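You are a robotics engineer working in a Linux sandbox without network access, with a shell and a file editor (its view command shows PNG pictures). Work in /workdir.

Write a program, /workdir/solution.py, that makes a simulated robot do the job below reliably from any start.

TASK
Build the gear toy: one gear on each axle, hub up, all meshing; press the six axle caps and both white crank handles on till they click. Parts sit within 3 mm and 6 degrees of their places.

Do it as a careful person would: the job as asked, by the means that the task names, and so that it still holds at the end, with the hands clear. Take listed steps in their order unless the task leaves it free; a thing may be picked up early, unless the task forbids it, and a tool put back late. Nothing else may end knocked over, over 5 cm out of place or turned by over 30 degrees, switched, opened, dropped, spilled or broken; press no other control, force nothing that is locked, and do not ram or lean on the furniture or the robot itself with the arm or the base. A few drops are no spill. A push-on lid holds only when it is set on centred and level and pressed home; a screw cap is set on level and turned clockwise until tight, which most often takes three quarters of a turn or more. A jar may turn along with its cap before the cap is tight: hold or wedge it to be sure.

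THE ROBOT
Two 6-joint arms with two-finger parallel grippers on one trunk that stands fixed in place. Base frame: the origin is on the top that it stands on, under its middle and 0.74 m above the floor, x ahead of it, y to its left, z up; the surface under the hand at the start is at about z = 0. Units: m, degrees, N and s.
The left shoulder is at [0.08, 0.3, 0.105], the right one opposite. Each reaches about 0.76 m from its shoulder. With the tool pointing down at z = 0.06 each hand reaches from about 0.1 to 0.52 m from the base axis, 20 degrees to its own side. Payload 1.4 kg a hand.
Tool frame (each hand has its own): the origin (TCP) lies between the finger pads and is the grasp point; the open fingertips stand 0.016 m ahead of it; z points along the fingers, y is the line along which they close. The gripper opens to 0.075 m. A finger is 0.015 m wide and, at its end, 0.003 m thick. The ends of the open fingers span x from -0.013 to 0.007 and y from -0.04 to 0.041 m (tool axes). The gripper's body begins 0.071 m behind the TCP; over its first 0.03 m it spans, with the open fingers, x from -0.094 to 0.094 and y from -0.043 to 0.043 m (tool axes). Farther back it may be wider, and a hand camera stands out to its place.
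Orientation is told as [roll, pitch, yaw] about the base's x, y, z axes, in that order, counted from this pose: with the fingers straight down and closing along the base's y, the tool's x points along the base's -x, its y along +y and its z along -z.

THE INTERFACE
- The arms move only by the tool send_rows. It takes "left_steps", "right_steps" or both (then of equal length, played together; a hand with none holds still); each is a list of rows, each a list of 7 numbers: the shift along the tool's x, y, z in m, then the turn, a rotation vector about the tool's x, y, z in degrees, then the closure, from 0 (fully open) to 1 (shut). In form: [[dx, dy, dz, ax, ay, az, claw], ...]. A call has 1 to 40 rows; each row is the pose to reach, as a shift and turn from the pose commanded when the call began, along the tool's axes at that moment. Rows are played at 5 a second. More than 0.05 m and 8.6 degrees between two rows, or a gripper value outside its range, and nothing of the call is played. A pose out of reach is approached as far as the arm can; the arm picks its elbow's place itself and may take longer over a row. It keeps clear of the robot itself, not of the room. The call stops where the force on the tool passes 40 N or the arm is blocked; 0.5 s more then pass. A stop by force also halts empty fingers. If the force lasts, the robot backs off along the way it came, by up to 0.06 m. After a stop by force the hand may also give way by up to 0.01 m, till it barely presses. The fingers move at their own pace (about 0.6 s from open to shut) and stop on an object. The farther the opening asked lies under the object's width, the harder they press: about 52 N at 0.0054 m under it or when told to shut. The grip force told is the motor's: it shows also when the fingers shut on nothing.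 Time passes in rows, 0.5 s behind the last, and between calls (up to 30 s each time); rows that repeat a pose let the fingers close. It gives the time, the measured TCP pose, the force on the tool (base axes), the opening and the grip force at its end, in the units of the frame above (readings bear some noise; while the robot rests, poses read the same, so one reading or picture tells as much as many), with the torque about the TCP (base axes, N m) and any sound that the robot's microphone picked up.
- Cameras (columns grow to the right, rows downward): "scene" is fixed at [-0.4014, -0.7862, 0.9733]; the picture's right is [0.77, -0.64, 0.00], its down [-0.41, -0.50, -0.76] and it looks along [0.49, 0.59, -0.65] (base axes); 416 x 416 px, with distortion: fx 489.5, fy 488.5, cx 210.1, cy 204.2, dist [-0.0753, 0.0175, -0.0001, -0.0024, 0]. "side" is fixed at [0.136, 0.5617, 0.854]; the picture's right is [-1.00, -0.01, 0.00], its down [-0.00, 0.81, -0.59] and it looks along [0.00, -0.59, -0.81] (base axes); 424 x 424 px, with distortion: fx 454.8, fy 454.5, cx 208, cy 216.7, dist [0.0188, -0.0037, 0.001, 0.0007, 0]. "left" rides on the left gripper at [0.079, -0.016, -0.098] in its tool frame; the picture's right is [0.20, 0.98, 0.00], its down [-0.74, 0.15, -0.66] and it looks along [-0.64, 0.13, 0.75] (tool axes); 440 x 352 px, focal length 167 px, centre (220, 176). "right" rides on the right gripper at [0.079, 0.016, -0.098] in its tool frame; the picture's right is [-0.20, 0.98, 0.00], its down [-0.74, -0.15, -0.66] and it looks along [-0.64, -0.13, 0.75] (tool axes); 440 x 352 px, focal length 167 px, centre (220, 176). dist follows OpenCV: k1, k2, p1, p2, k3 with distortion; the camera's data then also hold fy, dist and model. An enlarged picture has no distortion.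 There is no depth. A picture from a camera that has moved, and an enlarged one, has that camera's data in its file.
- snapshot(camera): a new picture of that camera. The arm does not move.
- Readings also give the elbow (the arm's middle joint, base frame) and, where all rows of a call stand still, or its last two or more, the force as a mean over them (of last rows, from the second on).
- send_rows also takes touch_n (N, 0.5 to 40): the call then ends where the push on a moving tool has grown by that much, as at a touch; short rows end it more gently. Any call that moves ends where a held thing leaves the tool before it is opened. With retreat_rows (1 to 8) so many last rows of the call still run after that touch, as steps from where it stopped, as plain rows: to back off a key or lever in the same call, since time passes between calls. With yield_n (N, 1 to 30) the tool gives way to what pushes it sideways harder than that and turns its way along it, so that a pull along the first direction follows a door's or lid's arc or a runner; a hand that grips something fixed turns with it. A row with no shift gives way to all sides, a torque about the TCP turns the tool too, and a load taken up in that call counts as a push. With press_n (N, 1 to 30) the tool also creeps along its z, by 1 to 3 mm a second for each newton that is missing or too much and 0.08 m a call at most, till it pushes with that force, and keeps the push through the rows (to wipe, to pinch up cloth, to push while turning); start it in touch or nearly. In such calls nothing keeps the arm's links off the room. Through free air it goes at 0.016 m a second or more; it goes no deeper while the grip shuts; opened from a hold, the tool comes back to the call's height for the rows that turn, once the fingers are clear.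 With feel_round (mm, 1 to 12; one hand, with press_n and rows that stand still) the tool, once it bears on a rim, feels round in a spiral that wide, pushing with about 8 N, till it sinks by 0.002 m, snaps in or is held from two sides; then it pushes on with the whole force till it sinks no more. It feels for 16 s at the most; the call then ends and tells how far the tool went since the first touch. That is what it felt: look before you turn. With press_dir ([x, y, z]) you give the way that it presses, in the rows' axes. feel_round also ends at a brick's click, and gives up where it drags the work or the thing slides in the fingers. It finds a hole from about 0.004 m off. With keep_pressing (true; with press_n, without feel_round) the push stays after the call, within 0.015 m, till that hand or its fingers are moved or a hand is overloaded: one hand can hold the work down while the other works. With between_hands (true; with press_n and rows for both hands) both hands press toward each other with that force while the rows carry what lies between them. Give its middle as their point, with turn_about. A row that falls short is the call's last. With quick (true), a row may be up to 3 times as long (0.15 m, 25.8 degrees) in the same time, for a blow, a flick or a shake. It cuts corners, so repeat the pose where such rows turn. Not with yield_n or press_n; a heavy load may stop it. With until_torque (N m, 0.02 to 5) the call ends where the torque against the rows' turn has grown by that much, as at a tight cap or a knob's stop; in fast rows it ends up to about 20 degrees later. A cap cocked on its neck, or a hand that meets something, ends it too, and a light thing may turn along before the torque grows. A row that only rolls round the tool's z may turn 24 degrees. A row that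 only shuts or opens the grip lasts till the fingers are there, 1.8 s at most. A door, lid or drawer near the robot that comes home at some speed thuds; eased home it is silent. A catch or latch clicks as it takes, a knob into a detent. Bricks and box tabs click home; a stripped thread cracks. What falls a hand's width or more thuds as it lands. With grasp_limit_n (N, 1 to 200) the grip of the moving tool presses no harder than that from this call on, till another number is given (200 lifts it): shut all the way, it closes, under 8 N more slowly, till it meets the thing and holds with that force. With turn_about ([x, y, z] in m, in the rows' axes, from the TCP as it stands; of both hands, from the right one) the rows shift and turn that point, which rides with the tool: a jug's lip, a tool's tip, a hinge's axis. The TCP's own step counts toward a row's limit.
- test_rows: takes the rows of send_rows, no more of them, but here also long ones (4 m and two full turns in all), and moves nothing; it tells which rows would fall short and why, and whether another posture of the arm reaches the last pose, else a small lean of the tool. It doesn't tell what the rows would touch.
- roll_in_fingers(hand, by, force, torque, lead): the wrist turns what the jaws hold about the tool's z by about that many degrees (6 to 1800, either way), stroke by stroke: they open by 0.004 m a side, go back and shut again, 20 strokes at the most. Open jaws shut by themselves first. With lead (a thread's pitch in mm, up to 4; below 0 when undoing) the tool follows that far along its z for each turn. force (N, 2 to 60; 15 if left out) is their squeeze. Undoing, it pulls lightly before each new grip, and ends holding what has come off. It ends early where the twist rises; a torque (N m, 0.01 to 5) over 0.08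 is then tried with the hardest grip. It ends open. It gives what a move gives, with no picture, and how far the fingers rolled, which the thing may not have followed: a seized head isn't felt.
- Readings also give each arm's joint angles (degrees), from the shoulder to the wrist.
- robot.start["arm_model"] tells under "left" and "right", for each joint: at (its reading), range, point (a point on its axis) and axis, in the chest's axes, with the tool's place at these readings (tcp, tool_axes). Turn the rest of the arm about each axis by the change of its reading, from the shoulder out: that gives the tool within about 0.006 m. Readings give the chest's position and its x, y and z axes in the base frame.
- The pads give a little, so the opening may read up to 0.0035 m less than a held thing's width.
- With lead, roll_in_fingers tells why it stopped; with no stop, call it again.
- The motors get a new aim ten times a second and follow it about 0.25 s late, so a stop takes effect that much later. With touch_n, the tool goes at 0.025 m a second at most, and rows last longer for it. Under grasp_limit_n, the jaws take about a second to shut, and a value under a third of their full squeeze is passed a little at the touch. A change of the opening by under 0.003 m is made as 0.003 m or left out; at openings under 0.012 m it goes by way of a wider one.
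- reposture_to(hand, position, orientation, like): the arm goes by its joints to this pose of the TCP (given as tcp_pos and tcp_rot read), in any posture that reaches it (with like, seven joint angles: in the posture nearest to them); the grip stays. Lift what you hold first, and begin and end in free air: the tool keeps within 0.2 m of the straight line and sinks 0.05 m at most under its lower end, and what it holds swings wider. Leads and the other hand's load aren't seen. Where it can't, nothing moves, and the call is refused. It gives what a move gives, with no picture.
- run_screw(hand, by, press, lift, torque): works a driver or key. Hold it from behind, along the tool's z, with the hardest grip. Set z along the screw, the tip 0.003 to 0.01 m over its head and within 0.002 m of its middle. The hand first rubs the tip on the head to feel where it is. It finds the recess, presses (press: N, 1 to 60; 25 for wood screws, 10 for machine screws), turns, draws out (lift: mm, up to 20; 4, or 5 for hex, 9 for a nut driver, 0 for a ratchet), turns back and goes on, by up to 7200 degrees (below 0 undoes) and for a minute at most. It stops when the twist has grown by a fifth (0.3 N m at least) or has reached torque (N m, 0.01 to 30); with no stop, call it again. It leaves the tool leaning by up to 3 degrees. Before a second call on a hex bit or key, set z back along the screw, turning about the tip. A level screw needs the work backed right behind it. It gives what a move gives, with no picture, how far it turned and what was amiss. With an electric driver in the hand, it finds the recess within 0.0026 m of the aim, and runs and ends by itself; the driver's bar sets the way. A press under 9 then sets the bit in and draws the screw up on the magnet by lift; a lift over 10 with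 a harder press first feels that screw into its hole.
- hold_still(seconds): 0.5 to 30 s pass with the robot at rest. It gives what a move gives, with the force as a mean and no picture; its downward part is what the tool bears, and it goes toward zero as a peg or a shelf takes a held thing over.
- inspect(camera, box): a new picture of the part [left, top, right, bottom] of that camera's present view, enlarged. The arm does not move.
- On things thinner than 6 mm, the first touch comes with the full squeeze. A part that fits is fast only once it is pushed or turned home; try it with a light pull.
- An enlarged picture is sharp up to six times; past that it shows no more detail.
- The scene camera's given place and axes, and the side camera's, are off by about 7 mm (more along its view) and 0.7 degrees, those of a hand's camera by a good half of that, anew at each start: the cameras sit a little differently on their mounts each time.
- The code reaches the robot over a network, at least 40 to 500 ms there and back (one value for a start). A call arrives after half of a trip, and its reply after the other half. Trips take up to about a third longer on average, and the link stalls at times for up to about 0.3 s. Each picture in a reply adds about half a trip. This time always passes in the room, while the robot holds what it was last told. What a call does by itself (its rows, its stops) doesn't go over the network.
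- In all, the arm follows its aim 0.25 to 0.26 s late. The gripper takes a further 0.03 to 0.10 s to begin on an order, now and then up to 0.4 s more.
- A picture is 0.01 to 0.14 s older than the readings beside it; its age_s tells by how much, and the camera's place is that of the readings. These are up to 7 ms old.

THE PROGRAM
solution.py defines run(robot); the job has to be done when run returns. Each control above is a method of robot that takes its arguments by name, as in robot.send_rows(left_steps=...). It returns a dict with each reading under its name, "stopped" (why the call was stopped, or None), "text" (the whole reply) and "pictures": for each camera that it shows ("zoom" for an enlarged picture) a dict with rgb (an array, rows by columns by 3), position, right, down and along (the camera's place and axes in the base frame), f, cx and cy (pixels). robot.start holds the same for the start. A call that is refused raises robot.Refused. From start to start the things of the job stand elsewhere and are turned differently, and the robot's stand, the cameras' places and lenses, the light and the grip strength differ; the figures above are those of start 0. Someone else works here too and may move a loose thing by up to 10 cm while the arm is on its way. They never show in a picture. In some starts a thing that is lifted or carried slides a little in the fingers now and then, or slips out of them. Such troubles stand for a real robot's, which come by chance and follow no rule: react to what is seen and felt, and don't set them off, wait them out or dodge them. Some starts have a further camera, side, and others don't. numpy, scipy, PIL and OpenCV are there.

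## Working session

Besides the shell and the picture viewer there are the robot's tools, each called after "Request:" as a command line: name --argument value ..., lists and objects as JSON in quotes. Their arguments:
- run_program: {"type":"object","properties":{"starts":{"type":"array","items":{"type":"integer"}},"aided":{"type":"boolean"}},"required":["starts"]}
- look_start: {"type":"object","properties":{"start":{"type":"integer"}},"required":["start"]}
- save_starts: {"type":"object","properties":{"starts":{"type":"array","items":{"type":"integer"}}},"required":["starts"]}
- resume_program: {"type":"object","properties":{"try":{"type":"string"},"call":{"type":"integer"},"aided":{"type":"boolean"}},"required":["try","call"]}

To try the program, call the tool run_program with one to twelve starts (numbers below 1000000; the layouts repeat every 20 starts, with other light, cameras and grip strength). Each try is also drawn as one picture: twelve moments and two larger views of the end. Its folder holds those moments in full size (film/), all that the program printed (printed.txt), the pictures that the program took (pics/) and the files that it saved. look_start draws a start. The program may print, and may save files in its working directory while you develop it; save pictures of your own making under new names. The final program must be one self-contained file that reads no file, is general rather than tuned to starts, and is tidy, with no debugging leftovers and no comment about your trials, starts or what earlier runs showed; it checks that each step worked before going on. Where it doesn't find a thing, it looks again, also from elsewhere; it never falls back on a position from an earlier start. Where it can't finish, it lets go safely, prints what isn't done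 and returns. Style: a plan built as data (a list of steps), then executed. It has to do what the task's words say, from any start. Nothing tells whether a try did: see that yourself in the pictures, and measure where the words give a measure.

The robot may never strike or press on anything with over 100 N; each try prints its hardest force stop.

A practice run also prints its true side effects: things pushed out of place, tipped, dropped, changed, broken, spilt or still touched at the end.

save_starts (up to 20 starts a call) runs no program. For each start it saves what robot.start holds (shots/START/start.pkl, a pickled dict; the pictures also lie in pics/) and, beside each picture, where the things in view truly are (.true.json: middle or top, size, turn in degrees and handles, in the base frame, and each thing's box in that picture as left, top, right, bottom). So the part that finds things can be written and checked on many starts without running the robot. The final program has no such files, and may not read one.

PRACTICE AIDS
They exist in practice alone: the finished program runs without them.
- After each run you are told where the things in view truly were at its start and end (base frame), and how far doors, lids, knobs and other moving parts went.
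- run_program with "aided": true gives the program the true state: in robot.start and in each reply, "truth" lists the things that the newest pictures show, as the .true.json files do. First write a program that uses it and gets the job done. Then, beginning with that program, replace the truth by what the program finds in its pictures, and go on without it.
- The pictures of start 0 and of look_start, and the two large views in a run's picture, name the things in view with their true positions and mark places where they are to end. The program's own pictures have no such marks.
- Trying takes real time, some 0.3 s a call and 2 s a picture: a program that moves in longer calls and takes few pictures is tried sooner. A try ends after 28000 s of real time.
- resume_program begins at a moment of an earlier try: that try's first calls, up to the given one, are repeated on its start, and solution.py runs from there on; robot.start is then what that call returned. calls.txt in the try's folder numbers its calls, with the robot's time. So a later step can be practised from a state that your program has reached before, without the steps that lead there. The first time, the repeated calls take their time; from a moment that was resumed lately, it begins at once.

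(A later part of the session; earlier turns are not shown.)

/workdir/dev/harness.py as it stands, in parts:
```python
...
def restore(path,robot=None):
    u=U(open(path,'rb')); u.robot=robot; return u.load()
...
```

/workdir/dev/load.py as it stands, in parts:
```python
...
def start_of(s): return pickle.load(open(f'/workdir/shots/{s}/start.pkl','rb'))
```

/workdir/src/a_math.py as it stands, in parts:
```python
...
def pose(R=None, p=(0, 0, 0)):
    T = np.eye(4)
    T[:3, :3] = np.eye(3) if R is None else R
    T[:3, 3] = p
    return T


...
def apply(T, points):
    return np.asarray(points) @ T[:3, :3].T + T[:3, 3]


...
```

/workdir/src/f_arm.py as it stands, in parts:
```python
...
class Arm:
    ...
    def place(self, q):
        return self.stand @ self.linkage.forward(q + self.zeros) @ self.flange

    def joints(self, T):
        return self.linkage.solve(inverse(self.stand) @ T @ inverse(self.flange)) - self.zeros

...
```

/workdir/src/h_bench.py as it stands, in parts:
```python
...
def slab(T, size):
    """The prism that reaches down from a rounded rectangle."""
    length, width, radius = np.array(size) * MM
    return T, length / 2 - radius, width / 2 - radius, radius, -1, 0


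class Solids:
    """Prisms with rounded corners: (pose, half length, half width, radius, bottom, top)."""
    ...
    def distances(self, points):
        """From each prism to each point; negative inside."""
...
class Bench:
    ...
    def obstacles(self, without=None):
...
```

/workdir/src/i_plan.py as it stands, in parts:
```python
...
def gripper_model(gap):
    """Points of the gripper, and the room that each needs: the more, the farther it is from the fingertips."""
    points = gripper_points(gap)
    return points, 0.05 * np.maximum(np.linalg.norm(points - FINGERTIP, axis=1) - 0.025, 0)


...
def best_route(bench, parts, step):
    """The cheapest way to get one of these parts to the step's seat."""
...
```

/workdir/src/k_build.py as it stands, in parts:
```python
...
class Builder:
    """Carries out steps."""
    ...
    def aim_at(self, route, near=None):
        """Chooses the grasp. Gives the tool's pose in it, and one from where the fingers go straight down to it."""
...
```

```bash
cd /workdir; cat src/k_build.py; cat dev/load.py dev/harness.py dev/vis.py
```

```text
# ---------------------------------------------------------------- handling the parts

HOVER = 4 * MM
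HELD_PRESS, FINGERTIP_PRESS = 24, 32  # N; a part slides in the fingers under more than the first
ROUNDS = 12  # of taking a part, for one step


def gripped(kind, T):
    """A part's pose in the tool's frame once the fingers have centred it."""
    axis = unit(T[:3, 2] * [1, 0, 1])
    R = rot_between(T[:3, 2], axis) @ T[:3, :3] if kind.teeth else np.c_[np.cross(Y, axis), Y, axis]
    return pose(R, T[:3, 3] * [1, 0, 1])


def lowest_fingertip(tool, gap):
    return apply(tool, finger_rings(gap)[:, 0].reshape(-1, 3))[:, 2].min()


class Builder:
    """Carries out steps."""

    def __init__(self, scout, errors):
        self.scout, self.bench, self.errors = scout, scout.bench, errors
        self.grasp = None  # the one that is being tried

    def carry_out(self, step):
        """Tells whether the step got done."""
        troubled = False
        for _ in range(ROUNDS):
            try:
                if troubled:
                    self.recover()
                troubled = False
                route = best_route(self.bench, self.scout.parts_of(step.kind), step)
                self.take(route)
                if self.choose(route.arm, route.stops).site.seat:
                    self.mount(route.arm, step)
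                    return True
                self.put_down(route.arm)
            except self.errors as trouble:
                print(f"{step}: {trouble}")
                note("TROUBLE", trouble)  #dev
                troubled = True
                if self.grasp:
                    self.grasp.arm.shunned.append(self.grasp.tool)
            finally:
                self.grasp = None
        return False

    def recover(self):
        """Lifts the hand that was at work clear, and puts down what it holds."""
        arm = self.scout.busy
        if not arm:
            return
        if arm.gap < 4 * MM:
            arm.load = None
        arm.relax()
        lowest = apply(arm.tool, arm.load.outline)[:, 2].min() if arm.load else lowest_fingertip(arm.tool, arm.gap)
        if lowest < 0.09:
            arm.rise(min(0.09 - lowest, 0.04))
        if arm.load:
            part = Part(arm.load.kind, arm.tool @ arm.load.pose)
            stops = [(way[0], 3 * (1 - way[1].pose[2, 2])) for way in layovers(self.bench, part)]
            stops += [(site_at(self.bench, part, spot, arm.aimed(spot, 10 * DEG)[:3, :3] @ arm.load.pose[:3, :3]), 20)
                      for spot in free_spots(self.bench, part)]
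            self.choose(arm, stops)
            self.put_down(arm)

    # -- taking and leaving

    def aim_at(self, route, near=None):
        """Chooses the grasp. Gives the tool's pose in it, and one from where the fingers go straight down to it."""
        part, site = route.part, pick_site(self.bench, route.part)
        grasp = cheapest([(site.grasp(route.arm, hold, near), cost)
                          for hold, cost in zip(holds_for(part.kind), route.onward) if np.isfinite(cost)])
        if not np.isfinite(grasp.cost):
            raise Trouble(f"the {part.kind.name} lies otherwise than it seemed")
        self.grasp, tool = grasp, shifted(grasp.tool, part.pose[:3, 3] - site.pose[:3, 3])
        up = unit(Z - tool[:3, 1] * tool[2, 1])
        return tool, shifted(tool, up / up[2] * (part.outline[:, 2].max() - lowest_fingertip(tool, grasp.gap) + HOVER))

    def hover_over(self, route):
        """Brings the open fingers right above the part, by looking at it. Gives the poses of aim_at."""
        arm, part, scout = route.arm, route.part, self.scout
        tool, hover = self.aim_at(route)
        arm.set_gap(self.grasp.gap)
        scout.travel(arm, arm.joints(hover) + LIFT * 4 * DEG)
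        for attempt in range(5):
            T = scout.examine(arm, part.kind, part.middle, (12 if attempt == 0 else 4) * MM, part)
            if T is None:
                self.bench.loose.remove(part)
                raise Trouble(f"the {part.kind.name} is no longer where it was")
            part.pose = T
            tool, hover = self.aim_at(route, arm.goal)
            miss = apply(inverse(hover) @ arm.tool, FINGERTIP) - FINGERTIP
            turn = np.linalg.norm(difference(hover, arm.tool)[3:])
            note(" take", arm.name, miss / MM, turn / DEG, self.grasp.gap / MM, "tool z", tool[:3, 2], "cost", self.grasp.cost, "sag", (self.grasp.site.pose[2, 3] - part.pose[2, 3]) / MM)  #dev
            if abs(self.grasp.gap - arm.gap) > 2.5 * MM:
                arm.set_gap(self.grasp.gap)
            if attempt and np.linalg.norm(miss / [2 * MM, 1.3 * MM, 3.5 * MM]) < 1 and turn < 3 * DEG:
                break
            if np.linalg.norm(miss) > 45 * MM or turn > 20 * DEG:
                scout.travel(arm, arm.joints(hover) + LIFT * 4 * DEG)
            arm.settle(hover)
        return tool, hover

    def take(self, route):
        arm, part, kind = route.arm, route.part, route.part.kind
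        tool, hover = self.hover_over(route)
        arm.glide(tool)
        if arm.above(tool) > 1 * MM:
            note(" short", arm.above(tool) / MM)  #dev
            arm.glide(shifted(tool, -Z * min(arm.above(tool), 5 * MM)))
        note(" down", (apply(arm.tool, FINGERTIP) - apply(tool, FINGERTIP)) / MM)  #dev
        if arm.above(tool) > 5.5 * MM:
            arm.glide(hover)
            raise Trouble(f"the fingers do not get down around the {kind.name}")
        arm.set_gap(*np.linspace(arm.gap, kind.width - 8 * MM, 5)[1:], 0)
        note(" grip", arm.gap / MM, arm.reply[f"{arm.name}_grasp_force"])  #dev
        if not kind.fills(arm.gap):
            arm.set_gap(self.grasp.gap)
            arm.glide(hover)
            raise Trouble(f"the fingers did not close on the {kind.name}")
        self.bench.loose.remove(part)
        arm.load = Part(kind, gripped(kind, inverse(arm.tool) @ part.pose))
        arm.glide(shifted(tool, Z * self.bench.way_out(part)), 3 * MM)
        self.scout.check_load(arm, ((1.5, 0.5, 1.5), (1, 4, 1)))

    def choose(self, arm, stops):
        """Chooses where and how to leave the part, by the way it is held."""
        hold = inverse(arm.load.pose)
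        grasp = cheapest([(site.grasp(arm, hold, spare=(1.5 if site.seat else 3) * MM), cost) for site, cost in stops])
        if not np.isfinite(grasp.cost):
            raise Trouble(f"there is no way to leave the {arm.load.kind.name} as it is held")
        note("leave", arm.name, "seat" if grasp.site.seat else "layover", grasp.site.pose[:3, 3] / MM, grasp.site.pose[:3, 2], "tool z", grasp.tool[:3, 2], "cost", grasp.cost)  #dev
        self.grasp = grasp
        return grasp

    def let_go(self, arm, gap):
        """Opens the fingers and draws them up off the part, which is given back as it then lies."""
        part = Part(arm.load.kind, arm.tool @ arm.load.pose)
        arm.relax()
        arm.set_gap(*np.linspace(arm.gap, gap, 4)[1:])
        arm.load = None
        arm.rise(max(part.outline[:, 2].max() - lowest_fingertip(arm.tool, gap), 0) + 10 * MM)
        return part

    def put_down(self, arm):
        """Leaves the part at the chosen layover."""
        kind, grasp = arm.load.kind, self.grasp
        place = grasp.tool @ arm.load.pose
        self.scout.travel(arm, arm.joints(shifted(grasp.tool, Z * 22 * MM)))
        with contextlib.suppress(Trouble):
            self.scout.check_load(arm)
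        if arm.gap < 4 * MM:
            raise Trouble(f"the {kind.name} has left the fingers")
        held = grasp.tool @ arm.load.pose
        tool = turned(grasp.tool, rot_between(held[:3, 2], place[:3, 2]), held[:3, 3])
        tool = shifted(tool, place[:3, 3] - held[:3, 3])
        arm.settle(shifted(tool, Z * 8 * MM))
        for depth in (5 * MM, 10 * MM):
            arm.glide(shifted(tool, -Z * depth), 1.5 * MM)
            note(" put", depth / MM, arm.above(tool) / MM)  #dev
            if arm.above(tool) > 3 * MM - depth:
                break
        part = self.let_go(arm, grasp.gap + (0 if kind.teeth else 8 * MM))
        arm.move(arm.goal + LIFT * 3 * DEG)
        T = self.scout.examine(arm, kind, part.middle, 15 * MM)
        if T is not None:
            self.bench.loose.append(Part(kind, T))

    # -- mounting

    def go_over_seat(self, arm, step):
        tool = self.choose(arm, [(seat_site(self.bench, step), 0)]).tool
        self.scout.travel(arm, arm.joints(shifted(tool, Z * (step.kind.travel + HOVER))) + LIFT * 3 * DEG)

    def seated_tool(self, arm, step):
        """The tool pose, nearest to the present one, that has the held part on its seat."""
        seat, held = self.bench.seat(step), arm.tool @ arm.load.pose
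        R = rot_between(held[:3, 2], seat[:3, 2]) @ held[:3, :3]
        if step.kind.teeth and self.bench.neighbours(step.axle):
            R = rot(seat[:3, 2] * wrapped(heading(seat[:3, 0]) - heading(R[:, 0]), 2 * np.pi / step.kind.teeth)) @ R
        return pose(R, seat[:3, 3]) @ inverse(arm.load.pose)

    def measure(self, arm, step):
        """Looks at the held part and at its seat. Tells whether the toy is where it was."""
        views = self.scout.check_base(arm, self.scout.check_load(arm, also=self.bench.seat(step)[:3, 3]))
        for gear in self.bench.bearing_on(step) if views else ():
            self.scout.check_mounted(gear, views)
        return views is not None

    def line_up(self, arm, step):
        """Brings the held part's hole right above its axle or pin."""
        for attempt in range(7):
            if not self.measure(arm, step):
                self.scout.locate_base(arm)
                self.go_over_seat(arm, step)
                continue
            hover = shifted(self.seated_tool(arm, step), self.bench.base[:3, 2] * (step.kind.travel + HOVER))
            mouth = arm.load.pose[:3, 3]
            miss, turn = apply(arm.tool, mouth) - apply(hover, mouth), difference(arm.tool, hover)[3:]
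            note(" line up", miss / MM, turn / DEG)  #dev
            close = np.linalg.norm(miss * [1, 1, 0.25]) < (0.6 + 0.2 * attempt) * MM and np.linalg.norm(turn) < 1.5 * DEG
            if close and arm.way is not None:
                return
            arm.settle(hover)
        raise Trouble(f"the {step.kind.name} does not come to rest above its seat")

    def mount(self, arm, step):
        kind, bench, clicks = step.kind, self.bench, arm.clicks
        self.go_over_seat(arm, step)
        for _ in range(3):
            self.line_up(arm, step)
            hover, seated = arm.place(arm.goal), self.seated_tool(arm, step)
            seated = shifted(hover, -Z * (hover[2, 3] - seated[2, 3]))
            if (self.slide_on if kind.teeth else self.press_on)(arm, seated):
                break
            arm.relax()
            arm.glide(shifted(hover, Z * 3 * MM))
        else:
            raise Trouble(f"the {kind.name} does not go on")
        part = self.let_go(arm, self.grasp.gap)
        onto_base = inverse(bench.base)
        bench.mounted[step] = pose(rot(Z * heading((onto_base @ part.pose)[:3, 0])), (onto_base @ bench.seat(step))[:3, 3])
        seen = self.scout.is_seated(arm, step)
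        note("MOUNTED", step, seen, arm.clicks - clicks)  #dev
        if not seen and arm.clicks == clicks:
            del bench.mounted[step]
            T = self.scout.examine(arm, kind, part.middle, 15 * MM)
            bench.loose += [] if T is None else [Part(kind, T)]
            raise Trouble(f"the {kind.name} does not sit on its seat")
        if not kind.teeth and arm.clicks == clicks:
            self.press_home(arm, step, seated)

    def slide_on(self, arm, seated):
        """Lowers a gear over its axle. Tells whether it went all the way."""
        travel, mouth = arm.load.kind.travel, arm.load.pose[:3, 3]
        for goal, step, most in ((travel - 12 * MM, 1.5 * MM, travel - 4 * MM), (-6 * MM, 2.5 * MM, 4 * MM)):
            arm.glide(shifted(seated, Z * goal), step)
            note(" slide", goal / MM, arm.above(seated, mouth) / MM, (apply(arm.tool, FINGERTIP) - apply(arm.place(arm.goal), FINGERTIP)) / MM, np.array(arm.reply[f"{arm.name}_wrist_force"]))  #dev
            if arm.above(seated, mouth) > most:
                return False
        return True

    @staticmethod
    def press(arm, point, forces):
        """Presses down at a point of the tool with one force after another. Tells whether there was a click."""
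        clicks = arm.clicks
        with contextlib.suppress(Trouble):
            for force in forces:
                if arm.clicks == clicks:
                    arm.push(-Z * force, point)
                    note(" press", force, (apply(arm.tool, point) - apply(arm.place(arm.goal), point)) / MM, np.array(arm.reply[f"{arm.name}_wrist_force"]), arm.clicks - clicks)  #dev
        return arm.clicks > clicks

    def press_on(self, arm, seated):
        """Sets a cap or a handle on its tip and presses till it clicks. Tells whether its hole found the tip."""
        travel, mouth = arm.load.kind.travel, arm.load.pose[:3, 3]
        arm.glide(shifted(seated, Z * (travel - 6 * MM)), 1.0 * MM)
        if self.press(arm, mouth, (2, 4, 6)):
            return True
        note(" on tip", arm.above(seated, mouth) / MM)  #dev
        if arm.above(seated, mouth) > travel - 2.5 * MM:
            return False
        self.press(arm, mouth, range(8, HELD_PRESS + 1, 2))
        return True

    def press_home(self, arm, step, tool):
        """Presses a part that has not clicked yet down with the tips of the shut fingers."""
        top = apply(self.bench.base @ self.bench.mounted[step], Z * step.kind.height)
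        edge = FINGERTIP + X * FINGERTIP_HALF_WIDTH * np.clip(-6 * tool[2, 0], -1, 1)
        tool = shifted(tool, top - apply(tool, edge))
        self.scout.travel(arm, arm.joints(shifted(tool, Z * 15 * MM)))
        arm.set_gap(0)
        arm.settle(shifted(tool, Z * 6 * MM))
        arm.glide(tool, 1.0 * MM)
        if not self.press(arm, edge, range(2, FINGERTIP_PRESS + 1, 2)):
            print(f"{step}: it is pressed down, but no click was heard")
        arm.relax()
        arm.rise(15 * MM)

    def finish(self):
        """Leaves both hands empty and clear of the toy."""
        for _ in range(3):
            with contextlib.suppress(*self.errors):
                self.recover()
                self.scout.park()
                return
        arm = self.scout.busy
        if arm and arm.load:
            arm.set_gap(OPEN)


# ---------------------------------------------------------------- the plan

PLAN = ([Step(gear, axle) for axle, gear in enumerate(TRAIN)]
        + [Step(CAP, axle) for axle in range(len(AXLES))]
        + [Step(HANDLE, axle) for axle, gear in enumerate(TRAIN) if gear.crank])


def run(robot):
    scout = Scout(Bench([Arm(robot, hand) for hand in HANDS]))
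    builder = Builder(scout, (Trouble, robot.Refused))
    try:
        scout.calibrate()
        scout.survey()
        for step in PLAN:
            if not builder.carry_out(step):
                break
    except builder.errors as trouble:
        print(f"Stopped: {trouble}")
    builder.finish()
    left = [str(step) for step in PLAN if step not in scout.bench.mounted]
    print("Not done: " + ", ".join(left) if left else "The gear toy is built.")
import glob
LEVEL=[1]; LOG=[]
def note(*a,level=1):
    s=' '.join(np.array2string(x,precision=2,suppress_small=True,max_line_width=200) if isinstance(x,np.ndarray) else '%.2f'%x if isinstance(x,(float,np.floating)) else str(x) for x in a)
    LOG.append(s)
    if NOTEFILE: open(NOTEFILE[0],'a').write(NOTEFILE[1]()+' '+s+'\n')
    elif level<=LEVEL[0]: print(s)
NOTEFILE=[]
def keep(*a,**k): pass
for _f in sorted(glob.glob('/workdir/src/*.py')):
    exec(compile(open(_f).read(),_f,'exec'))
import pickle, json, os, sys, time
np.set_printoptions(precision=4,suppress=True,linewidth=170)
def start_of(s): return pickle.load(open(f'/workdir/shots/{s}/start.pkl','rb'))
"""dev harness: notes, checkpoints, kept fits"""
import load
from load import *
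import traceback
class Spy:
    def __init__(s,robot): s.r=robot; s.start=robot.start; s.Refused=robot.Refused; s.truth=robot.start.get('truth'); s.n=0; s.t=robot.start['time']
    def __getattr__(s,n):
        def f(**k):
            s.n+=1; r=getattr(s.r,n)(**k)
            if r.get('truth'): s.truth=r['truth']
            s.t=r.get('time',s.t)
            if n not in('test_rows','inspect','snapshot'):
                odd=[l for l in r['text'].split('\n') if not l.startswith(('left_','right_','chest','right joints','left joints','time:','stops so far'))]
                if odd: note('TEXT',n,odd,[k for k in r if not k.startswith(('left','right','chest','time','text','stopped','truth','pictures'))])
            return r
        return f
KINDS=GEARS+[CAP,HANDLE]
class P(pickle.Pickler):
    def persistent_id(s,o):
        if isinstance(o,Spy): return 'robot'
        if isinstance(o,Kind): return str(KINDS.index(o))
class U(pickle.Unpickler):
    def persistent_load(s,k): return s.robot if k=='robot' else KINDS[int(k)]
def restore(path,robot=None):
    u=U(open(path,'rb')); u.robot=robot; return u.load()
def setup(robot):
    spy=Spy(robot); load.NOTEFILE[:]=['notes.txt',lambda:'%4d %5.0f'%(spy.n,spy.t)]
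    os.makedirs('kept',exist_ok=True); os.makedirs('ck',exist_ok=True); cnt=[0]
    def keep(tag,views,shape,T):
        cnt[0]+=1; k=[i for i,x in enumerate(KINDS) if x.shape is shape]
        d=dict(views=[dict(png=cv2.imencode('.png',v.rgb,[cv2.IMWRITE_PNG_COMPRESSION,1])[1],f=v.f,cx=v.centre[0]+.5,cy=v.centre[1]+.5,camera=v.camera,covered=cv2.imencode('.png',v.covered)[1]) for v in views],kind=k[0] if k else None,shape=None if k else shape,T=T,truth=spy.truth,
               arms=[(a.tool,a.gap,a.load and a.load.pose) for a in spy.arms])
        pickle.dump(d,open('kept/%04d_%s.pkl'%(spy.n,tag),'wb'))
    load.keep=keep
    return spy
def main(*a,**k):
    try: main2(*a,**k)
    except Exception as e:
        open('crash.txt','w').write(traceback.format_exc()); print('CRASH',repr(e)[:200],[f'{os.path.basename(f.filename)}:{f.lineno}' for f in traceback.extract_tb(e.__traceback__)[-4:]])
def main2(robot,plan=PLAN,resume=None):
    spy=setup(robot); t0=time.process_time()
    def checkpoint(name): P(open('ck/%04d_%s.pkl'%(spy.n,name),'wb')).dump(scout)
    if resume:
        scout=restore(resume,spy); spy.n=int(os.path.basename(resume)[:4]); spy.arms=scout.arms
    else:
        scout=Scout(Bench([Arm(spy,h) for h in HANDS])); spy.arms=scout.arms
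        scout.calibrate(); checkpoint('calibrated'); scout.survey()
    b=Builder(scout,(Trouble,robot.Refused)); res=[]
    for i,step in enumerate(plan):
        if step in scout.bench.mounted: continue
        checkpoint('step%d'%PLAN.index(step))
        ok=b.carry_out(step); res.append(int(ok))
        if not ok and step.kind.teeth: break
    checkpoint('end'); b.finish(); print('result',res,'cpu %.0f'%(time.process_time()-t0))
from load import *
from basic import rpy2R
def cam_of(p): 
    R=np.array([p['right'],p['down'],p['along']]).T; u,_,vt=np.linalg.svd(R); return pose(u@vt,p['position'])
def draw(view,items,scale=2,others=()):
    im=cv2.resize(view.rgb,None,fx=scale,fy=scale,interpolation=cv2.INTER_CUBIC).copy()
    for sh,T in items:
        t=trace(sh,T,view,[o for o in others if o[0] is not sh])
        for p,w in zip(t.pixels,t.weights):
            q=np.round((p+0.5)*scale-0.5).astype(int); im[q[1]:q[1]+2,q[0]:q[0]+2]=(0,255,255)
    return im
def sheet(ims,name,cols=3,labels=None,width=None):
    ims=[i.copy() for i in ims]
    if width: ims=[cv2.resize(i,(width,int(width*i.shape[0]/i.shape[1])),interpolation=cv2.INTER_AREA if width<i.shape[1] else cv2.INTER_CUBIC) for i in ims]
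    if labels:
        for i,l in zip(ims,labels): cv2.putText(i,str(l),(4,16),0,0.55,(0,0,0),3); cv2.putText(i,str(l),(4,16),0,0.55,(255,255,0),1)
    h=max(i.shape[0] for i in ims); w=max(i.shape[1] for i in ims); rows=-(-len(ims)//cols)
    W=np.zeros((rows*h,cols*w,3),'u1')
    for k,i in enumerate(ims): W[k//cols*h:k//cols*h+i.shape[0],k%cols*w:k%cols*w+i.shape[1]]=i
    cv2.imwrite('/workdir/view/'+name+'.png',W[...,::-1])
def groups(run,tag):
    """pictures taken at one posture"""
    log=pickle.load(open(f'/workdir/runs/{run}/log.pkl','rb')); out=[]; last=None
    for n,k,r,x in log:
        if n in('inspect','snapshot') and x['tag']==tag:
            p=list(r['pictures'].values())[0]
            if last!=x['state']['time']: out.append(dict(hand=k['camera'],views=[],state=x['state'],truth=r.get('truth'),start=log[0][2],run=run)); last=x['state']['time']
            out[-1]['views'].append(View(p,cam_of(p)))
    return out
def true_pose(t): return pose(rot(Z*t['yaw']*DEG),t['centre'])
def pics_of(run,lo=0,hi=10**6):
    out=[]
    for f in sorted(glob.glob(f'/workdir/runs/{run}/pics/*.json')):
        if f.endswith('.true.json'): continue
        n=int(os.path.basename(f).split('_')[0])
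        if lo<=n<=hi:
            j=json.load(open(f)); j['rgb']=cv2.imread(f[:-5]+'.png')[...,::-1].copy(); out.append((os.path.basename(f)[:-5],j))
    return out
def kept(path):
    d=pickle.load(open(path,'rb')); V=[]
    for v in d['views']:
        w=View(dict(rgb=cv2.imdecode(v['png'],1),f=v['f'],cx=v['cx'],cy=v['cy']),v['camera']); w.covered=cv2.imdecode(v['covered'],0); V.append(w)
    d['views']=V; d['kind']=None if d['kind'] is None else (GEARS+[CAP,HANDLE])[d['kind']]
    if d['kind']: d['shape']=d['kind'].shape
    T=d['truth']; d['truth']=T['things'] if isinstance(T,dict) else T
    return d
def show_kept(run,lo,hi,tags=('load',),name='a',cols=4,width=400,vi=-1,plain=False):
    ims=[];L=[]
    for f in sorted(glob.glob(f'/workdir/runs/{run}/kept/*.pkl')):
        b=os.path.basename(f)[:-4]
        if lo<=int(b[:4])<=hi and b[5:].startswith(tags):
            d=kept(f); v=d['views'][vi]; ims.append(draw(v,[] if plain else [(d['shape'],d['T'])])); L.append(b)
    if name: sheet(ims,name,cols,L,width=width)
    return ims,L
```

```bash
cd /workdir/runs; for s in 0 2 4 5 9 12 13 15 16 18; do echo "== $s"; grep -h TROUBLE 014_start$s/notes.txt | awk '{$2="";print}' | cut -c1-75 | awk '{k=$0; sub(/^[0-9]+ +/,"",k); if(k==last){n++} else {if(last!="")print first" x"n; first=$0; n=1; last=k}} END{print first" x"n}' | sed 's/TROUBLE the //' | head -30; done
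```

```text
== 0
470  right arm finds no free way x2
511  axle cap is no longer where it was x1
536  left arm finds no free way x3
799  right arm finds no free way x2
846  crank handle is no longer where it was x1
== 2
265  right arm finds no free way x1
563  left arm finds no free way x2
601  right arm finds no free way x1
847  crank handle is no longer where it was x2
== 4
435  red gear is no longer where it was x1
733  left arm finds no free way x3
814  right arm was stopped x1
862  crank handle is no longer where it was x2
== 5
383  right arm finds no free way x4
527  TROUBLE no grasp gets the axle cap to its place x24
596  crank handle is no longer where it was x2
820  fingers do not get down around the crank handle x1
925  crank handle is no longer where it was x5
== 9
254  purple gear is no longer where it was x1
493  left arm finds no free way x2
619  right arm was stopped x1
644  right arm finds no free way x1
721  TROUBLE no grasp gets the axle cap to its place x12
777  right arm finds no free way x3
832  fingers do not get down around the crank handle x7
953  right arm was stopped x3
977  fingers do not get down around the crank handle x2
== 12
206  purple gear is no longer where it was x1
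246  left arm finds no free way x1
477  right arm finds no free way x2
519  axle cap is no longer where it was x2
604  right arm finds no free way x2
850  TROUBLE no grasp gets the axle cap to its place x24
902  right arm finds no free way x1
1112  crank handle is no longer where it was x2
1363  right arm finds no free way x1
1369  crank handle is no longer where it was x2
1431  TROUBLE no grasp gets the crank handle to its place x5
== 13
533  axle cap is no longer where it was x1
1093  crank handle lies otherwise than it seemed x1
1132  toy's base is not to be seen x1
1140  right arm was stopped x1
1259  crank handle is no longer where it was x1
1312  fingers do not get down around the crank handle x1
1321  crank handle is no longer where it was x2
1531  left arm was stopped x1
1542  crank handle is no longer where it was x1
== 15
526  left arm finds no free way x3
625  axle cap is no longer where it was x3
673  left arm finds no free way x2
971  fingers do not get down around the crank handle x1
1012  crank handle is no longer where it was x1
1059  TROUBLE no grasp gets the crank handle to its place x9
== 16
640  axle cap is no longer where it was x2
747  TROUBLE no grasp gets the axle cap to its place x12
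779  left arm was stopped x2
826  crank handle is no longer where it was x3
1004  TROUBLE no grasp gets the crank handle to its place x12
== 18
234  purple gear is no longer where it was x1
257  left arm was stopped x1
513  axle cap is no longer where it was x2
735  left arm was stopped x1
738  left arm finds no free way x1
784  axle cap does not sit on its seat x1
1015  TROUBLE no grasp gets the axle cap to its place x9
1058  crank handle is no longer where it was x1
1107  right arm finds no free way x1
1112  crank handle is no longer where it was x6
```

```bash
cd /workdir/runs; awk '$1>=240 && $1<=275' 014_start2/notes.txt | cut -c1-260; ls 014_start2/ck; cat ../dev/t37.py
```

```text
 240   176  down [0.31 0.41 0.76]
 241   178  grip 17.30 57.60
 243   180   load 0.61 114.70 17.30 [-0.18 -0.03 -0.01 -0.12 -0.14 -0.08]
 243   180 leave left seat [ 314.44 -159.61   31.86] [0. 0. 1.] tool z [ 0.21 -0.45 -0.87] cost 1.08
 243   180 leave left seat [ 314.44 -159.61   31.86] [0. 0. 1.] tool z [ 0.21 -0.45 -0.87] cost 1.08
 246   188   load 0.84 148.65 17.30 [-0.29  0.24  0.29  0.12 -0.05 -0.04]
 247   188   base 0.86 216.76 [-1.   -1.12  0.85 -0.2   0.07 -0.34]
 247   188  line up [ 5.13 -0.62 30.79] [-3.36 -1.86  0.03]
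 248   191   settle [ 0.88  0.02 -2.67] [0.03 0.14 0.01]
 249   193   settle [0.46 0.39 0.13] [ 0.12  0.18 -0.09]
 250   193   load 0.81 144.79 17.30 [-0.04  0.    0.01 -0.08 -0.09 -0.11]
 251   193   base 0.84 223.69 [ 1.75  1.89  1.03 -0.02 -0.12  0.48]
 251   193  line up [-2.18 -1.44 -0.85] [ 0.05  0.17 -0.  ]
 252   195   settle [-1.8  -0.95 -0.26] [-0.02 -0.11 -0.33]
 253   197   settle [-0.18  0.41 -1.16] [0.22 0.09 0.22]
 254   197   load 0.82 146.18 17.30 [-0.02  0.    0.07 -0.06  0.02 -0.15]
 255   197   base 0.84 224.46 [-0.06  0.16 -0.06  0.01 -0.04  0.08]
 255   197  line up [-0.2   0.26 -0.94] [ 0.26  0.1  -0.  ]
 256   201  slide 22.80 24.68 [ 0.77 -0.32  1.88] [ 1.1 -3.9  2.1]
 257   204  slide -6.00 -0.80 [ 0.65 -0.65  5.2 ] [ 1.3 -3.5  4.3]
 262   209   base 0.82 285.38 [-0.38 -0.44 -0.02 -0.01 -0.01 -0.1 ]
 262   209   mounted purple gear 0.68 294.08 [ 0.67 -0.48 -0.64  0.2   0.38  0.25]
 262   209 MOUNTED purple gear at axle 1 True 0
 262   209 route orange gear at axle 2 [ inf 0.65] direct [ inf 0.65] from [ 219.59 -363.61   22.54] [ 0.01 -0.    1.  ]
 265   217 TROUBLE the right arm finds no free way
 266   218 route orange gear at axle 2 [ inf 0.67] direct [ inf 0.67] from [ 219.59 -363.61   22.54] [ 0.01 -0.    1.  ]
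 270   223   examine orange gear 0.79 [ 220.32 -364.73   22.99] [ 0.01 -0.01  1.  ]
 270   223  take right [ -3.37   3.07 -11.44] 4.44 27.00 tool z [ 0.06 -0.1  -0.99] cost 1.13 sag -1.00
 271   225   settle [-1.02 -0.59 -0.07] [-0.03  0.31 -0.11]
 272   225   examine orange gear 0.75 [ 220.26 -363.41   23.37] [ 0.01 -0.01  1.  ]
 272   225  take right [-0.79 -1.19  0.55] 0.41 27.00 tool z [ 0.06 -0.1  -0.99] cost 1.04 sag -1.25
 273   228   settle [-0.51  0.44 -0.12] [0.16 0.07 0.12]
 274   228   examine orange gear 0.76 [ 220.38 -363.4    23.24] [ 0.01 -0.01  1.  ]
 274   228  take right [ 0.76  0.48 -0.17] 0.31 27.00 tool z [ 0.06 -0.1  -0.99] cost 1.07 sag -1.25
 275   230  down [0.06 0.03 0.39]
0062_calibrated.pkl
0232_step0.pkl
0262_step1.pkl
0292_step2.pkl
0327_step3.pkl
0357_step4.pkl
0392_step5.pkl
0423_step6.pkl
0457_step7.pkl
0491_step8.pkl
0526_step9.pkl
0560_step10.pkl
0598_step11.pkl
0639_step12.pkl
0834_step13.pkl
0967_end.pkl
from vis import *
import harness,load
load.LEVEL[0]=1
for s in (7,6,10,3,1,13):
    sc=harness.restore(sorted(glob.glob(f'/workdir/runs/013_start{s}/ck/*step12.pkl'))[-1]); b=sc.bench
    t0=time.process_time(); step=PLAN[12]
    r=best_route(b,[p for p in b.loose if p.kind is HANDLE],step); k=np.argmin(pick_site(b,r.part).costs([r.arm])[0]+r.onward)
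    h=holds_for(HANDLE)[k]; g=cheapest([(site.grasp(r.arm,h),c) for site,c in r.stops])
    print('  ',s,r.arm.name,h[:3,2].round(2),g.site.seat,g.site.pose[:3,3].round(3),g.site.pose[:3,2].round(2),g.tool[:3,2].round(2),round(g.cost,1),'cpu %.1f'%(time.process_time()-t0))
```

```bash
cd /workdir/dev; cat > t40.py <<'E'
from vis import *
import harness,load
sc=harness.restore('/workdir/runs/014_start2/ck/0262_step1.pkl'); b=sc.bench
arm=sc.arms[1]; step=PLAN[1]
r=best_route(b,[p for p in b.loose if p.kind is step.kind],step)
B=Builder(sc,()); tool,hover=B.aim_at(r); goal=arm.joints(hover)+LIFT*4*DEG
print(arm.goal/DEG,goal/DEG,arm.linkage.limits.T/DEG)
points=gripper_model(0.027)[0]
top=0.066
obs=b.obstacles()+[slab(pose(p=Z*(top+5*MM)),(4000,4000,0))]; S=Solids(obs)
for q in (arm.goal,goal):
  for lift in range(0,40,4):
    P=apply(arm.place(q+LIFT*lift*DEG),points); d=S.distances(P).min(1); k=d.argmin()
    print(lift,P[:,2].min().round(3),d.min().round(3),k,obs[k][0][:3,3].round(2))
E
python t40.py; grep -h "  test" ../runs/014_start*/notes.txt | cut -c12-330 | sed 's/[0-9.]\+/N/g' | sort | uniq -c | sort -rn | head
```

```text
route orange gear at axle 2 [ inf 0.65] direct [ inf 0.65] from [ 219.59 -363.61   22.54] [ 0.01 -0.    1.  ]
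[-14.1308  -6.7897  11.7375 -20.6919  -0.3125   1.687 ] [-20.4167 -23.0127  45.3552 -36.7971  -0.4496   1.3566] [[-148.  -88.  -58. -178.  -88. -118.]
 [ 173.  118.   85.   -2.   88.  118.]]
0 0.145 0.074 42 [0.   0.   0.07]
4 0.161 0.09 42 [0.   0.   0.07]
8 0.176 0.105 42 [0.   0.   0.07]
12 0.191 0.108 5 [ 0.06 -0.3   0.06]
16 0.206 0.109 5 [ 0.06 -0.3   0.06]
20 0.22 0.109 5 [ 0.06 -0.3   0.06]
24 0.233 0.11 5 [ 0.06 -0.3   0.06]
28 0.246 0.112 5 [ 0.06 -0.3   0.06]
32 0.258 0.114 5 [ 0.06 -0.3   0.06]
36 0.27 0.116 5 [ 0.06 -0.3   0.06]
0 0.05 -0.021 42 [0.   0.   0.07]
4 0.06 -0.011 42 [0.   0.   0.07]
8 0.071 -0.0 42 [0.   0.   0.07]
12 0.082 0.004 5 [ 0.06 -0.3   0.06]
16 0.093 0.002 5 [ 0.06 -0.3   0.06]
20 0.103 -0.001 5 [ 0.06 -0.3   0.06]
24 0.114 -0.004 5 [ 0.06 -0.3   0.06]
28 0.125 -0.007 5 [ 0.06 -0.3   0.06]
32 0.136 -0.005 5 [ 0.06 -0.3   0.06]
36 0.147 -0.004 5 [ 0.06 -0.3   0.06]
     18   test left hand would fall short: row N (row N: the arm would meet the robot's body; short by N m and N degrees; no clear posture reaches the last pose from here; it does with the tool turned by [-N, -N, -N] degrees about the base axes)
      4   test right hand would fall short: row N, N, N, N, N, N, N, N, N, N, N, N, N, N, N, N, N, N, N, N, N, N, N, N, N, N, N (row N: joint N at its end (N is at the shoulder); short by N m and N degrees; no clear posture reaches the last pose from here; it does with the tool tu
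      4   test right hand would fall short: row N, N, N, N, N, N, N, N, N, N (row N: joint N at its end (N is at the shoulder); short by N m and N degrees; no clear posture reaches the last pose from here; it does with the tool turned by [N, N, -N] degrees about the base axes)
      3   test right hand would fall short: row N, N, N, N, N, N, N, N, N, N, N, N, N, N, N, N, N, N, N, N, N, N, N, N, N, N (row N: joint N at its end (N is at the shoulder); short by N m and N degrees; no clear posture reaches the last pose from here; it does with the tool turned
      3   test right hand would fall short: row N, N, N, N, N, N, N, N, N, N, N, N, N, N, N, N, N, N, N, N, N, N, N, N (row N: joint N at its end (N is at the shoulder); short by N m and N degrees; no clear posture reaches the last pose from here; it does with the tool turned by [N
      3   test right hand would fall short: row N, N, N, N, N, N, N, N, N, N, N, N, N, N, N, N, N, N, N (row N: joint N at its end (N is at the shoulder); short by N m and N degrees; no clear posture reaches the last pose from here; it does with the tool turned by [N, N, -N] degree
      3   test right hand would fall short: row N, N, N, N, N, N, N, N, N, N, N, N, N, N, N, N, N, N (row N: joint N at its end (N is at the shoulder); short by N m and N degrees; no clear posture reaches the last pose from here; it does with the tool turned by [N, N, -N] degrees ab
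      3   test right hand would fall short: row N, N, N, N, N, N, N, N, N, N, N, N, N, N, N, N (row N: joint N at its end (N is at the shoulder); short by N m and N degrees; no clear posture reaches the last pose from here; it does with the tool turned by [N, N, -N] degrees about the 
      3   test right hand would fall short: row N, N, N, N, N, N, N, N, N, N, N (row N: joint N at its end (N is at the shoulder); short by N m and N degrees; no clear posture reaches the last pose from here; it does with the tool turned by [N, N, -N] degrees about the base axes)
      3   test right hand would fall short: row N, N, N, N, N, N, N, N, N (row N: joint N at its end (N is at the shoulder); short by N m and N degrees; no clear posture reaches the last pose from here; it does with the tool turned by [N, N, -N] degrees about the base axes)
```

```bash
cd /workdir/dev; python -c "
from load import *
s=start_of(0)
for j in range(7): print({k:s['arm_model']['left'][k][j] for k in ('at','range','point','axis')})
"; grep -h "STOP" ../runs/014_start*/notes.txt | cut -c1-420 | head -12;  grep -h "  test" ../runs/014_start*/notes.txt | sed 's/row [0-9, ]* (/(/' | cut -c1-260 | awk 'NR%5==0' | head -20
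```

```text
{'at': 0.57, 'range': [-148.0, 173.0], 'point': [0.06, 0.3, -0.0409], 'axis': [0.0, 0.0, -1.0]}
{'at': 25.31, 'range': [-88.0, 118.0], 'point': [0.08, 0.2998, 0.0], 'axis': [0.01, 1.0, 0.0]}
{'at': 0.0, 'range': [0.0, 0.0], 'point': [0.08, 0.2998, 0.0], 'axis': [0.0, 0.0, 0.0]}
{'at': 76.47, 'range': [2.0, 175.0], 'point': [0.1929, 0.2987, 0.2387], 'axis': [0.01, 1.0, 0.0]}
{'at': 79.33, 'range': [-88.0, 88.0], 'point': [0.4449, 0.2961, 0.2474], 'axis': [0.01, 1.0, 0.0]}
{'at': 89.59, 'range': [2.0, 178.0], 'point': [0.483, 0.2958, 0.1727], 'axis': [0.9998, -0.01, -0.0194]}
{'at': 0.68, 'range': [-118.0, 118.0], 'point': [0.4428, 0.2959, 0.1381], 'axis': [0.0194, 0.007, 0.9998]}
1140  1185 STOP stopped in row 6 (right hand): the force on the tool passed its limit at 41 N (the readings are from after the stop); the commanded pose is now the measured one  0.0001, 0.0], [-0.0001, 1.0, 0.0], [0.0, 0.0, 1.0]]
1531  1528 STOP stopped in row 12 (left hand): the held thing left the tool; the commanded pose is now the measured one  -150.0]
 779   946 STOP None es: [-15.0, -3.6, 0.0, 99.8, 73.1, 90.7, 2.2]
 780   947 STOP None es: [-15.0, -3.6, 0.0, 99.8, 73.1, 90.7, 2.2]
 257   280 STOP stopped in row 7 (left hand): the held thing left the tool; the commanded pose is now the measured one n about the tool's z of: [110.0, -140.0]
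 735  1055 STOP None : [-16.5, -4.1, 0.0, 99.9, 72.4, 88.5, 2.4]
 771  1119 STOP stopped in row 3 (left hand): the arm was blocked; the commanded pose is now the measured one  the tool's z of: [140.0, -100.0]
1430  2049 STOP stopped in row 4 (left hand): the arm was blocked; the commanded pose is now the measured one  the tool's z of: [100.0, -130.0]
1453  2088 STOP stopped in row 4 (left hand): the arm was blocked (hand on something outside); the commanded pose is now the measured one 30.0]
 814   851 STOP stopped in row 37 (right hand): the held thing left the tool; the commanded pose is now the measured one he tool's z of: [120.0, -120.0]
 619   658 STOP None  2 (row 2: the arm would meet the robot's body; short by 0.004 m and 1.0 degrees)
 953  1308 STOP None row 12: joint 4 at its end (1 is at the shoulder); short by 0.004 m and 0.0 degrees)
 894  1527   test left hand would fall short: (row 30: the arm would meet the robot's body; short by 0.005 m and 3.0 degrees; no clear posture reaches the last pose from here; it does with the tool turned by [-1.0, -13.0, -7.0] degrees about the base axes)
 899  1527   test left hand would fall short: (row 40: the arm would meet the robot's body; short by 0.005 m and 3.0 degrees; no clear posture reaches the last pose from here; it does with the tool turned by [-1.0, -13.0, -7.0] degrees about the base axes)
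 904  1527   test left hand would fall short: (row 32: the arm would meet the robot's body; short by 0.005 m and 3.0 degrees; no clear posture reaches the last pose from here; it does with the tool turned by [-1.0, -13.0, -7.0] degrees about the base axes)
1073  1453   test right hand would fall short: (row 19: joint 1 at its end (1 is at the shoulder); short by 0.018 m and 4.0 degrees; no clear posture reaches the last pose from here; it does with the tool turned by [8.0, 29.0, -2.0] degrees about the 
1078  1453   test right hand would fall short: (row 15: joint 4 at its end (1 is at the shoulder); short by 0.028 m and 7.0 degrees; no clear posture reaches the last pose from here; it does with the tool turned by [8.0, 29.0, -2.0] degrees about the base axes
1083  1453   test right hand would fall short: (row 12: joint 4 at its end (1 is at the shoulder); short by 0.008 m and 7.0 degrees; no clear posture reaches the last pose from here; it does with the tool turned by 
1088  1453   test right hand would fall short: (row 20: joint 1 at its end (1 is at the shoulder); short by 0.015 m and 3.0 degrees; no clear posture reaches the last pose from here; it does with the tool turned by [8.0, 29.0, -2.0] degrees ab
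1093  1453   test right hand would fall short: (row 15: joint 4 at its end (1 is at the shoulder); short by 0.011 m and 2.0 degrees; no clear posture reaches the last pose from here; it does with the tool turned by [8.0, 29.0, -2.0] degrees about the base axes
1098  1453   test right hand would fall short: (row 13: joint 4 at its end (1 is at the shoulder); short by 0.007 m and 7.0 degrees; no clear posture reaches the last pose from here; it does with the tool tu
1103  1453   test right hand would fall short: (row 22: joint 1 at its end (1 is at the shoulder); short by 0.009 m and 2.0 degrees; no clear posture reaches the last pose from here; it does with the tool turned by [8.0, 29.0, -2.0] degree
```

```bash
cd /workdir/runs; awk '$1>=770 && $1<=782' 014_start16/notes.txt | cut -c1-400; echo; awk '$1>=610 && $1<=621' 014_start9/notes.txt | cut -c1-300; echo;  awk '$1>=948 && $1<=956' 014_start9/notes.txt | cut -c1-300; echo; awk '$1>=1068 && $1<=1074' 014_start18/notes.txt | cut -c1-300
```

```text
 770   928  down [ 0.59 -0.9   0.96]
 771   930  grip 12.30 51.40
 773   932   load 0.82 55.03 12.30 [-0.48  0.05  0.53  0.04 -0.54  0.17]
 773   932 leave left layover [ 156.   -213.5     6.72] [0.   1.   0.02] tool z [ 0.   -0.23 -0.97] cost 0.10
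 776   940   load 0.75 49.52 12.30 [-0.23  0.19  0.25 -0.06 -0.09 -0.22]
 777   943   settle [ 0.81 -1.47 -1.1 ] [-0.13 -0.24 -0.08]
 778   945   settle [ 0.16  0.85 -1.35] [0.35 0.17 0.02]
 779   946 TEXT send_rows ['left hand out of reach, approached as far as the arm can: row 3 (row 3: the arm would meet the other arm; short by 0.003 m and 0.0 degrees)'] []
 779   946 STOP None es: [-15.0, -3.6, 0.0, 99.8, 73.1, 90.7, 2.2]
 779   946 TROUBLE the left arm was stopped
 780   947 TEXT send_rows ['left hand out of reach, approached as far as the arm can: row 2 (row 2: the arm would meet the other arm; short by 0.003 m and 0.0 degrees)'] []
 780   947 STOP None es: [-15.0, -3.6, 0.0, 99.8, 73.1, 90.7, 2.2]
 780   947 TROUBLE the left arm was stopped
 782   952 leave left layover [ 156.   -117.5     6.72] [0.   1.   0.02] tool z [-0.   -0.23 -0.97] cost 0.06

 614   650   examine axle cap 0.74 [131.61 -51.51  11.15] [-0.01 -0.   -1.  ]
 614   650  take right [-15.91   0.93  -6.89] 3.60 27.20 tool z [ 0.1  0.6 -0.8] cost 1.41 sag -4.50
 615   652   settle [-1.15 -1.46 -2.59] [-0.86  0.05  0.12]
 616   654   settle [-0.01  1.51  1.77] [ 0.28  0.01 -0.03]
 617   656   settle [-0.19 -1.2  -1.3 ] [-0.25  0.   -0.36]
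 618   656   examine axle cap 0.68 [131.24 -51.43  11.18] [-0.01 -0.01 -1.  ]
 618   656  take right [ 0.98 -0.2   0.42] 0.49 27.20 tool z [ 0.1   0.59 -0.8 ] cost 1.40 sag -4.50
 619   658 TEXT send_rows ["right hand out of reach, approached as far as the arm can: row 2 (row 2: the arm would meet the robot's body; short by 0.004 m and 1.0 degrees)"] []
 619   658 STOP None  2 (row 2: the arm would meet the robot's body; short by 0.004 m and 1.0 degrees)
 619   658 TROUBLE the right arm was stopped
 621   662 route axle cap at axle 5 [13.31 13.14] direct [inf inf] from [131.24 -51.43  11.18] [-0.01 -0.01 -1.  ]

 948  1297   settle [0.72 1.14 1.45] [ 0.09 -0.25  0.11]
 949  1300  short 10.87
 950  1301  down [ 1.97  2.82 10.42]
 951  1304 TROUBLE the fingers do not get down around the crank handle
 953  1308 TEXT send_rows ['right hand out of reach, approached as far as the arm can: row 12 (row 12: joint 4 at its end (1 is at the shoulder); short by 0.004 m and 0.0 degrees)'] []
 953  1308 STOP None row 12: joint 4 at its end (1 is at the shoulder); short by 0.004 m and 0.0 degrees)
 953  1308 TROUBLE the right arm was stopped
 955  1310 TEXT send_rows ['right hand out of reach, approached as far as the arm can: row 2 (row 2: joint 4 at its end (1 is at the shoulder); short by 0.005 m and 0.0 degrees)'] []
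 955  1310 STOP None (row 2: joint 4 at its end (1 is at the shoulder); short by 0.005 m and 0.0 degrees)
 955  1310 TROUBLE the right arm was stopped

1068  1436   examine crank handle 0.64 [  10.85 -447.83   12.41] [-0.88  0.09  0.47]
1068  1436 found crank handle [  10.85 -447.83   12.41] [-0.88  0.09  0.47]
1068  1436 route crank handle at axle 3 [ inf 5.97] direct [ inf 7.83] from [  10.85 -447.83   12.41] [-0.88  0.09  0.47]
1072  1453   test right hand would fall short: row 15, 16, 17, 18, 19, 20, 21, 22, 23 (row 15: joint 4 at its end (1 is at the shoulder); short by 0.012 m and 3.0 degrees; no clear posture reaches the last pose from here; it does with the tool turned by [8.0, 29.0, -2.0] degrees about the base axes)
1073  1453   test right hand would fall short: row 19, 20, 21, 22, 23, 24, 25, 26, 27, 28, 29, 30, 31, 32, 33, 34 (row 19: joint 1 at its end (1 is at the shoulder); short by 0.018 m and 4.0 degrees; no clear posture reaches the last pose from here; it does with the tool turned by [8.0, 29.0, -2.0] 
1074  1453   test right hand would fall short: row 11, 12, 13, 14, 15, 16, 17, 18, 19, 20, 21, 22, 23, 24, 25, 26, 27, 28, 29, 30, 31, 32, 33, 34 (row 11: joint 4 at its end (1 is at the shoulder); short by 0.007 m and 6.0 degrees; no clear posture reaches the last pose from here; it does with the t
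```

```bash
cd /workdir/runs; for s in 0 2 4 5 12 13 15 16 18; do echo "== $s"; grep -B2 "handle is no longer" 014_start$s/notes.txt | grep -v "^--" | cut -c1-150 | grep -v TROUBLE | grep -E "examine|route" | tail -8; done
```

```text
== 0
 846  1036   examine crank handle 0.49 [ 174.3  -321.47    9.76] [0.05 0.99 0.16]
== 2
 847   960   examine crank handle 0.59 [539.91  32.91   8.61] [-0.03  1.   -0.02]
 861   985   examine crank handle 0.58 [537.76  28.52   6.73] [-0.02  1.    0.03]
== 4
 862   887   examine crank handle 0.59 [ 221.68 -265.35   24.63] [-0.    1.    0.09]
1111  1102   examine crank handle 0.51 [ 226.78 -263.42   12.09] [-0.05  0.98  0.18]
== 5
 947  1160 route crank handle at axle 3 [0.36 8.13] direct [0.36 8.13] from [375.36 200.94  29.77] [0.01 0.   1.  ]
 951  1167   examine crank handle 0.89 [375.6  202.37  30.02] [ 0.01 -0.    1.  ]
1092  1301 route crank handle at axle 3 [0.38 8.11] direct [0.38 8.11] from [375.34 199.09  30.77] [0.01 0.01 1.  ]
1098  1313   examine crank handle 0.85 [374.45 199.93  30.76] [ 0.01 -0.    1.  ]
1120  1329 route crank handle at axle 3 [0.43 8.13] direct [0.43 8.13] from [375.28 201.01  30.15] [0.01 0.   1.  ]
1124  1336   examine crank handle 0.91 [375.66 202.9   29.92] [0.01 0.   1.  ]
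1198  1387 route crank handle at axle 6 [0.28 7.54] direct [0.28 7.54] from [375.24 199.25  30.43] [0.01 0.01 1.  ]
1204  1399   examine crank handle 0.82 [374.41 200.06  30.69] [ 0.01 -0.    1.  ]
== 12
1106  1720 route crank handle at axle 6 [0.14 0.75] direct [0.14 0.75] from [194.46  19.6   32.49] [0.01 0.   1.  ]
1112  1733   examine crank handle 0.75 [194.07  19.36  31.01] [ 0.01 -0.    1.  ]
1223  1813 route crank handle at axle 6 [0.16 0.75] direct [0.16 0.75] from [194.49  19.41  32.56] [0.01 0.   1.  ]
1229  1829   examine crank handle 0.83 [193.91  19.44  31.6 ] [ 0.01 -0.    1.  ]
1369  1940   examine crank handle 0.58 [ 178.98 -311.38   27.7 ] [-0.03 -0.97 -0.25]
1414  1976 route crank handle at axle 6 [0.16 0.75] direct [0.16 0.75] from [194.37  19.37  32.49] [0.01 0.   1.  ]
1420  1989   examine crank handle 0.74 [194.66  19.88  31.12] [ 0.01 -0.    1.  ]
== 13
1259  1301   examine crank handle 0.41 [265.58  63.5   55.63] [-0.5   0.87  0.02]
1314  1359 route crank handle at axle 6 [8.58 8.49] direct [10.83 13.52] from [278.39  78.53  36.51] [-0.56 -0.83  0.02]
1321  1375   examine crank handle 0.38 [287.03  91.29  45.88] [ 0.01 -0.03  1.  ]
1457  1452   examine crank handle 0.35 [270.77  74.94  50.13] [-0.89  0.45  0.  ]
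1542  1551   examine crank handle 0.39 [273.95  70.98  40.17] [-0.62  0.78  0.04]
== 15
1006  1754 route crank handle at axle 6 [ 0.46 16.21] direct [ 0.46 16.21] from [ 256.45 -102.5    32.28] [0.04 0.03 1.  ]
1012  1768   examine crank handle 0.75 [ 254.7  -103.05   32.42] [0.01 0.   1.  ]
== 16
 822  1028 route crank handle at axle 3 [0.26 0.4 ] direct [0.26 0.4 ] from [154.02  95.59  22.87] [0.02 0.   1.  ]
 826  1036   examine crank handle 0.75 [155.35  93.86  23.34] [ 0.02 -0.02  1.  ]
 864  1064 route crank handle at axle 3 [0.27 0.41] direct [0.27 0.41] from [154.81  94.81  21.51] [ 0.02 -0.01  1.  ]
 868  1074   examine crank handle 0.74 [155.99  94.35  23.04] [ 0.02 -0.01  1.  ]
 906  1102 route crank handle at axle 3 [0.27 0.41] direct [0.27 0.41] from [154.74  94.65  21.88] [ 0.01 -0.01  1.  ]
 911  1113   examine crank handle 0.72 [154.17  97.87  28.48] [0.01 0.01 1.  ]
== 18
1058  1430   examine crank handle 0.76 [254.05 -85.86  32.55] [0. 0. 1.]
1108  1469 route crank handle at axle 3 [ inf 6.28] direct [ inf 7.83] from [  10.85 -447.83   12.41] [-0.88  0.09  0.47]
1211  1626   examine crank handle 0.53 [269.14 -72.5   15.78] [0.71 0.7  0.03]
1234  1662   examine crank handle 0.59 [273.27 -67.57  17.38] [0.7  0.71 0.03]
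1250  1690   examine crank handle 0.53 [270.96 -67.65  17.54] [0.7  0.71 0.03]
1266  1713   examine crank handle 0.35 [252.39 -85.17  28.63] [-0.73  0.63  0.25]
1345  1885 route crank handle at axle 3 [0.39 7.35] direct [0.39 7.35] from [254.44  86.58  33.15] [0.06 0.07 1.  ]
1352  1897   examine crank handle 0.69 [253.69  81.73  31.11] [ 0. -0.  1.]
```

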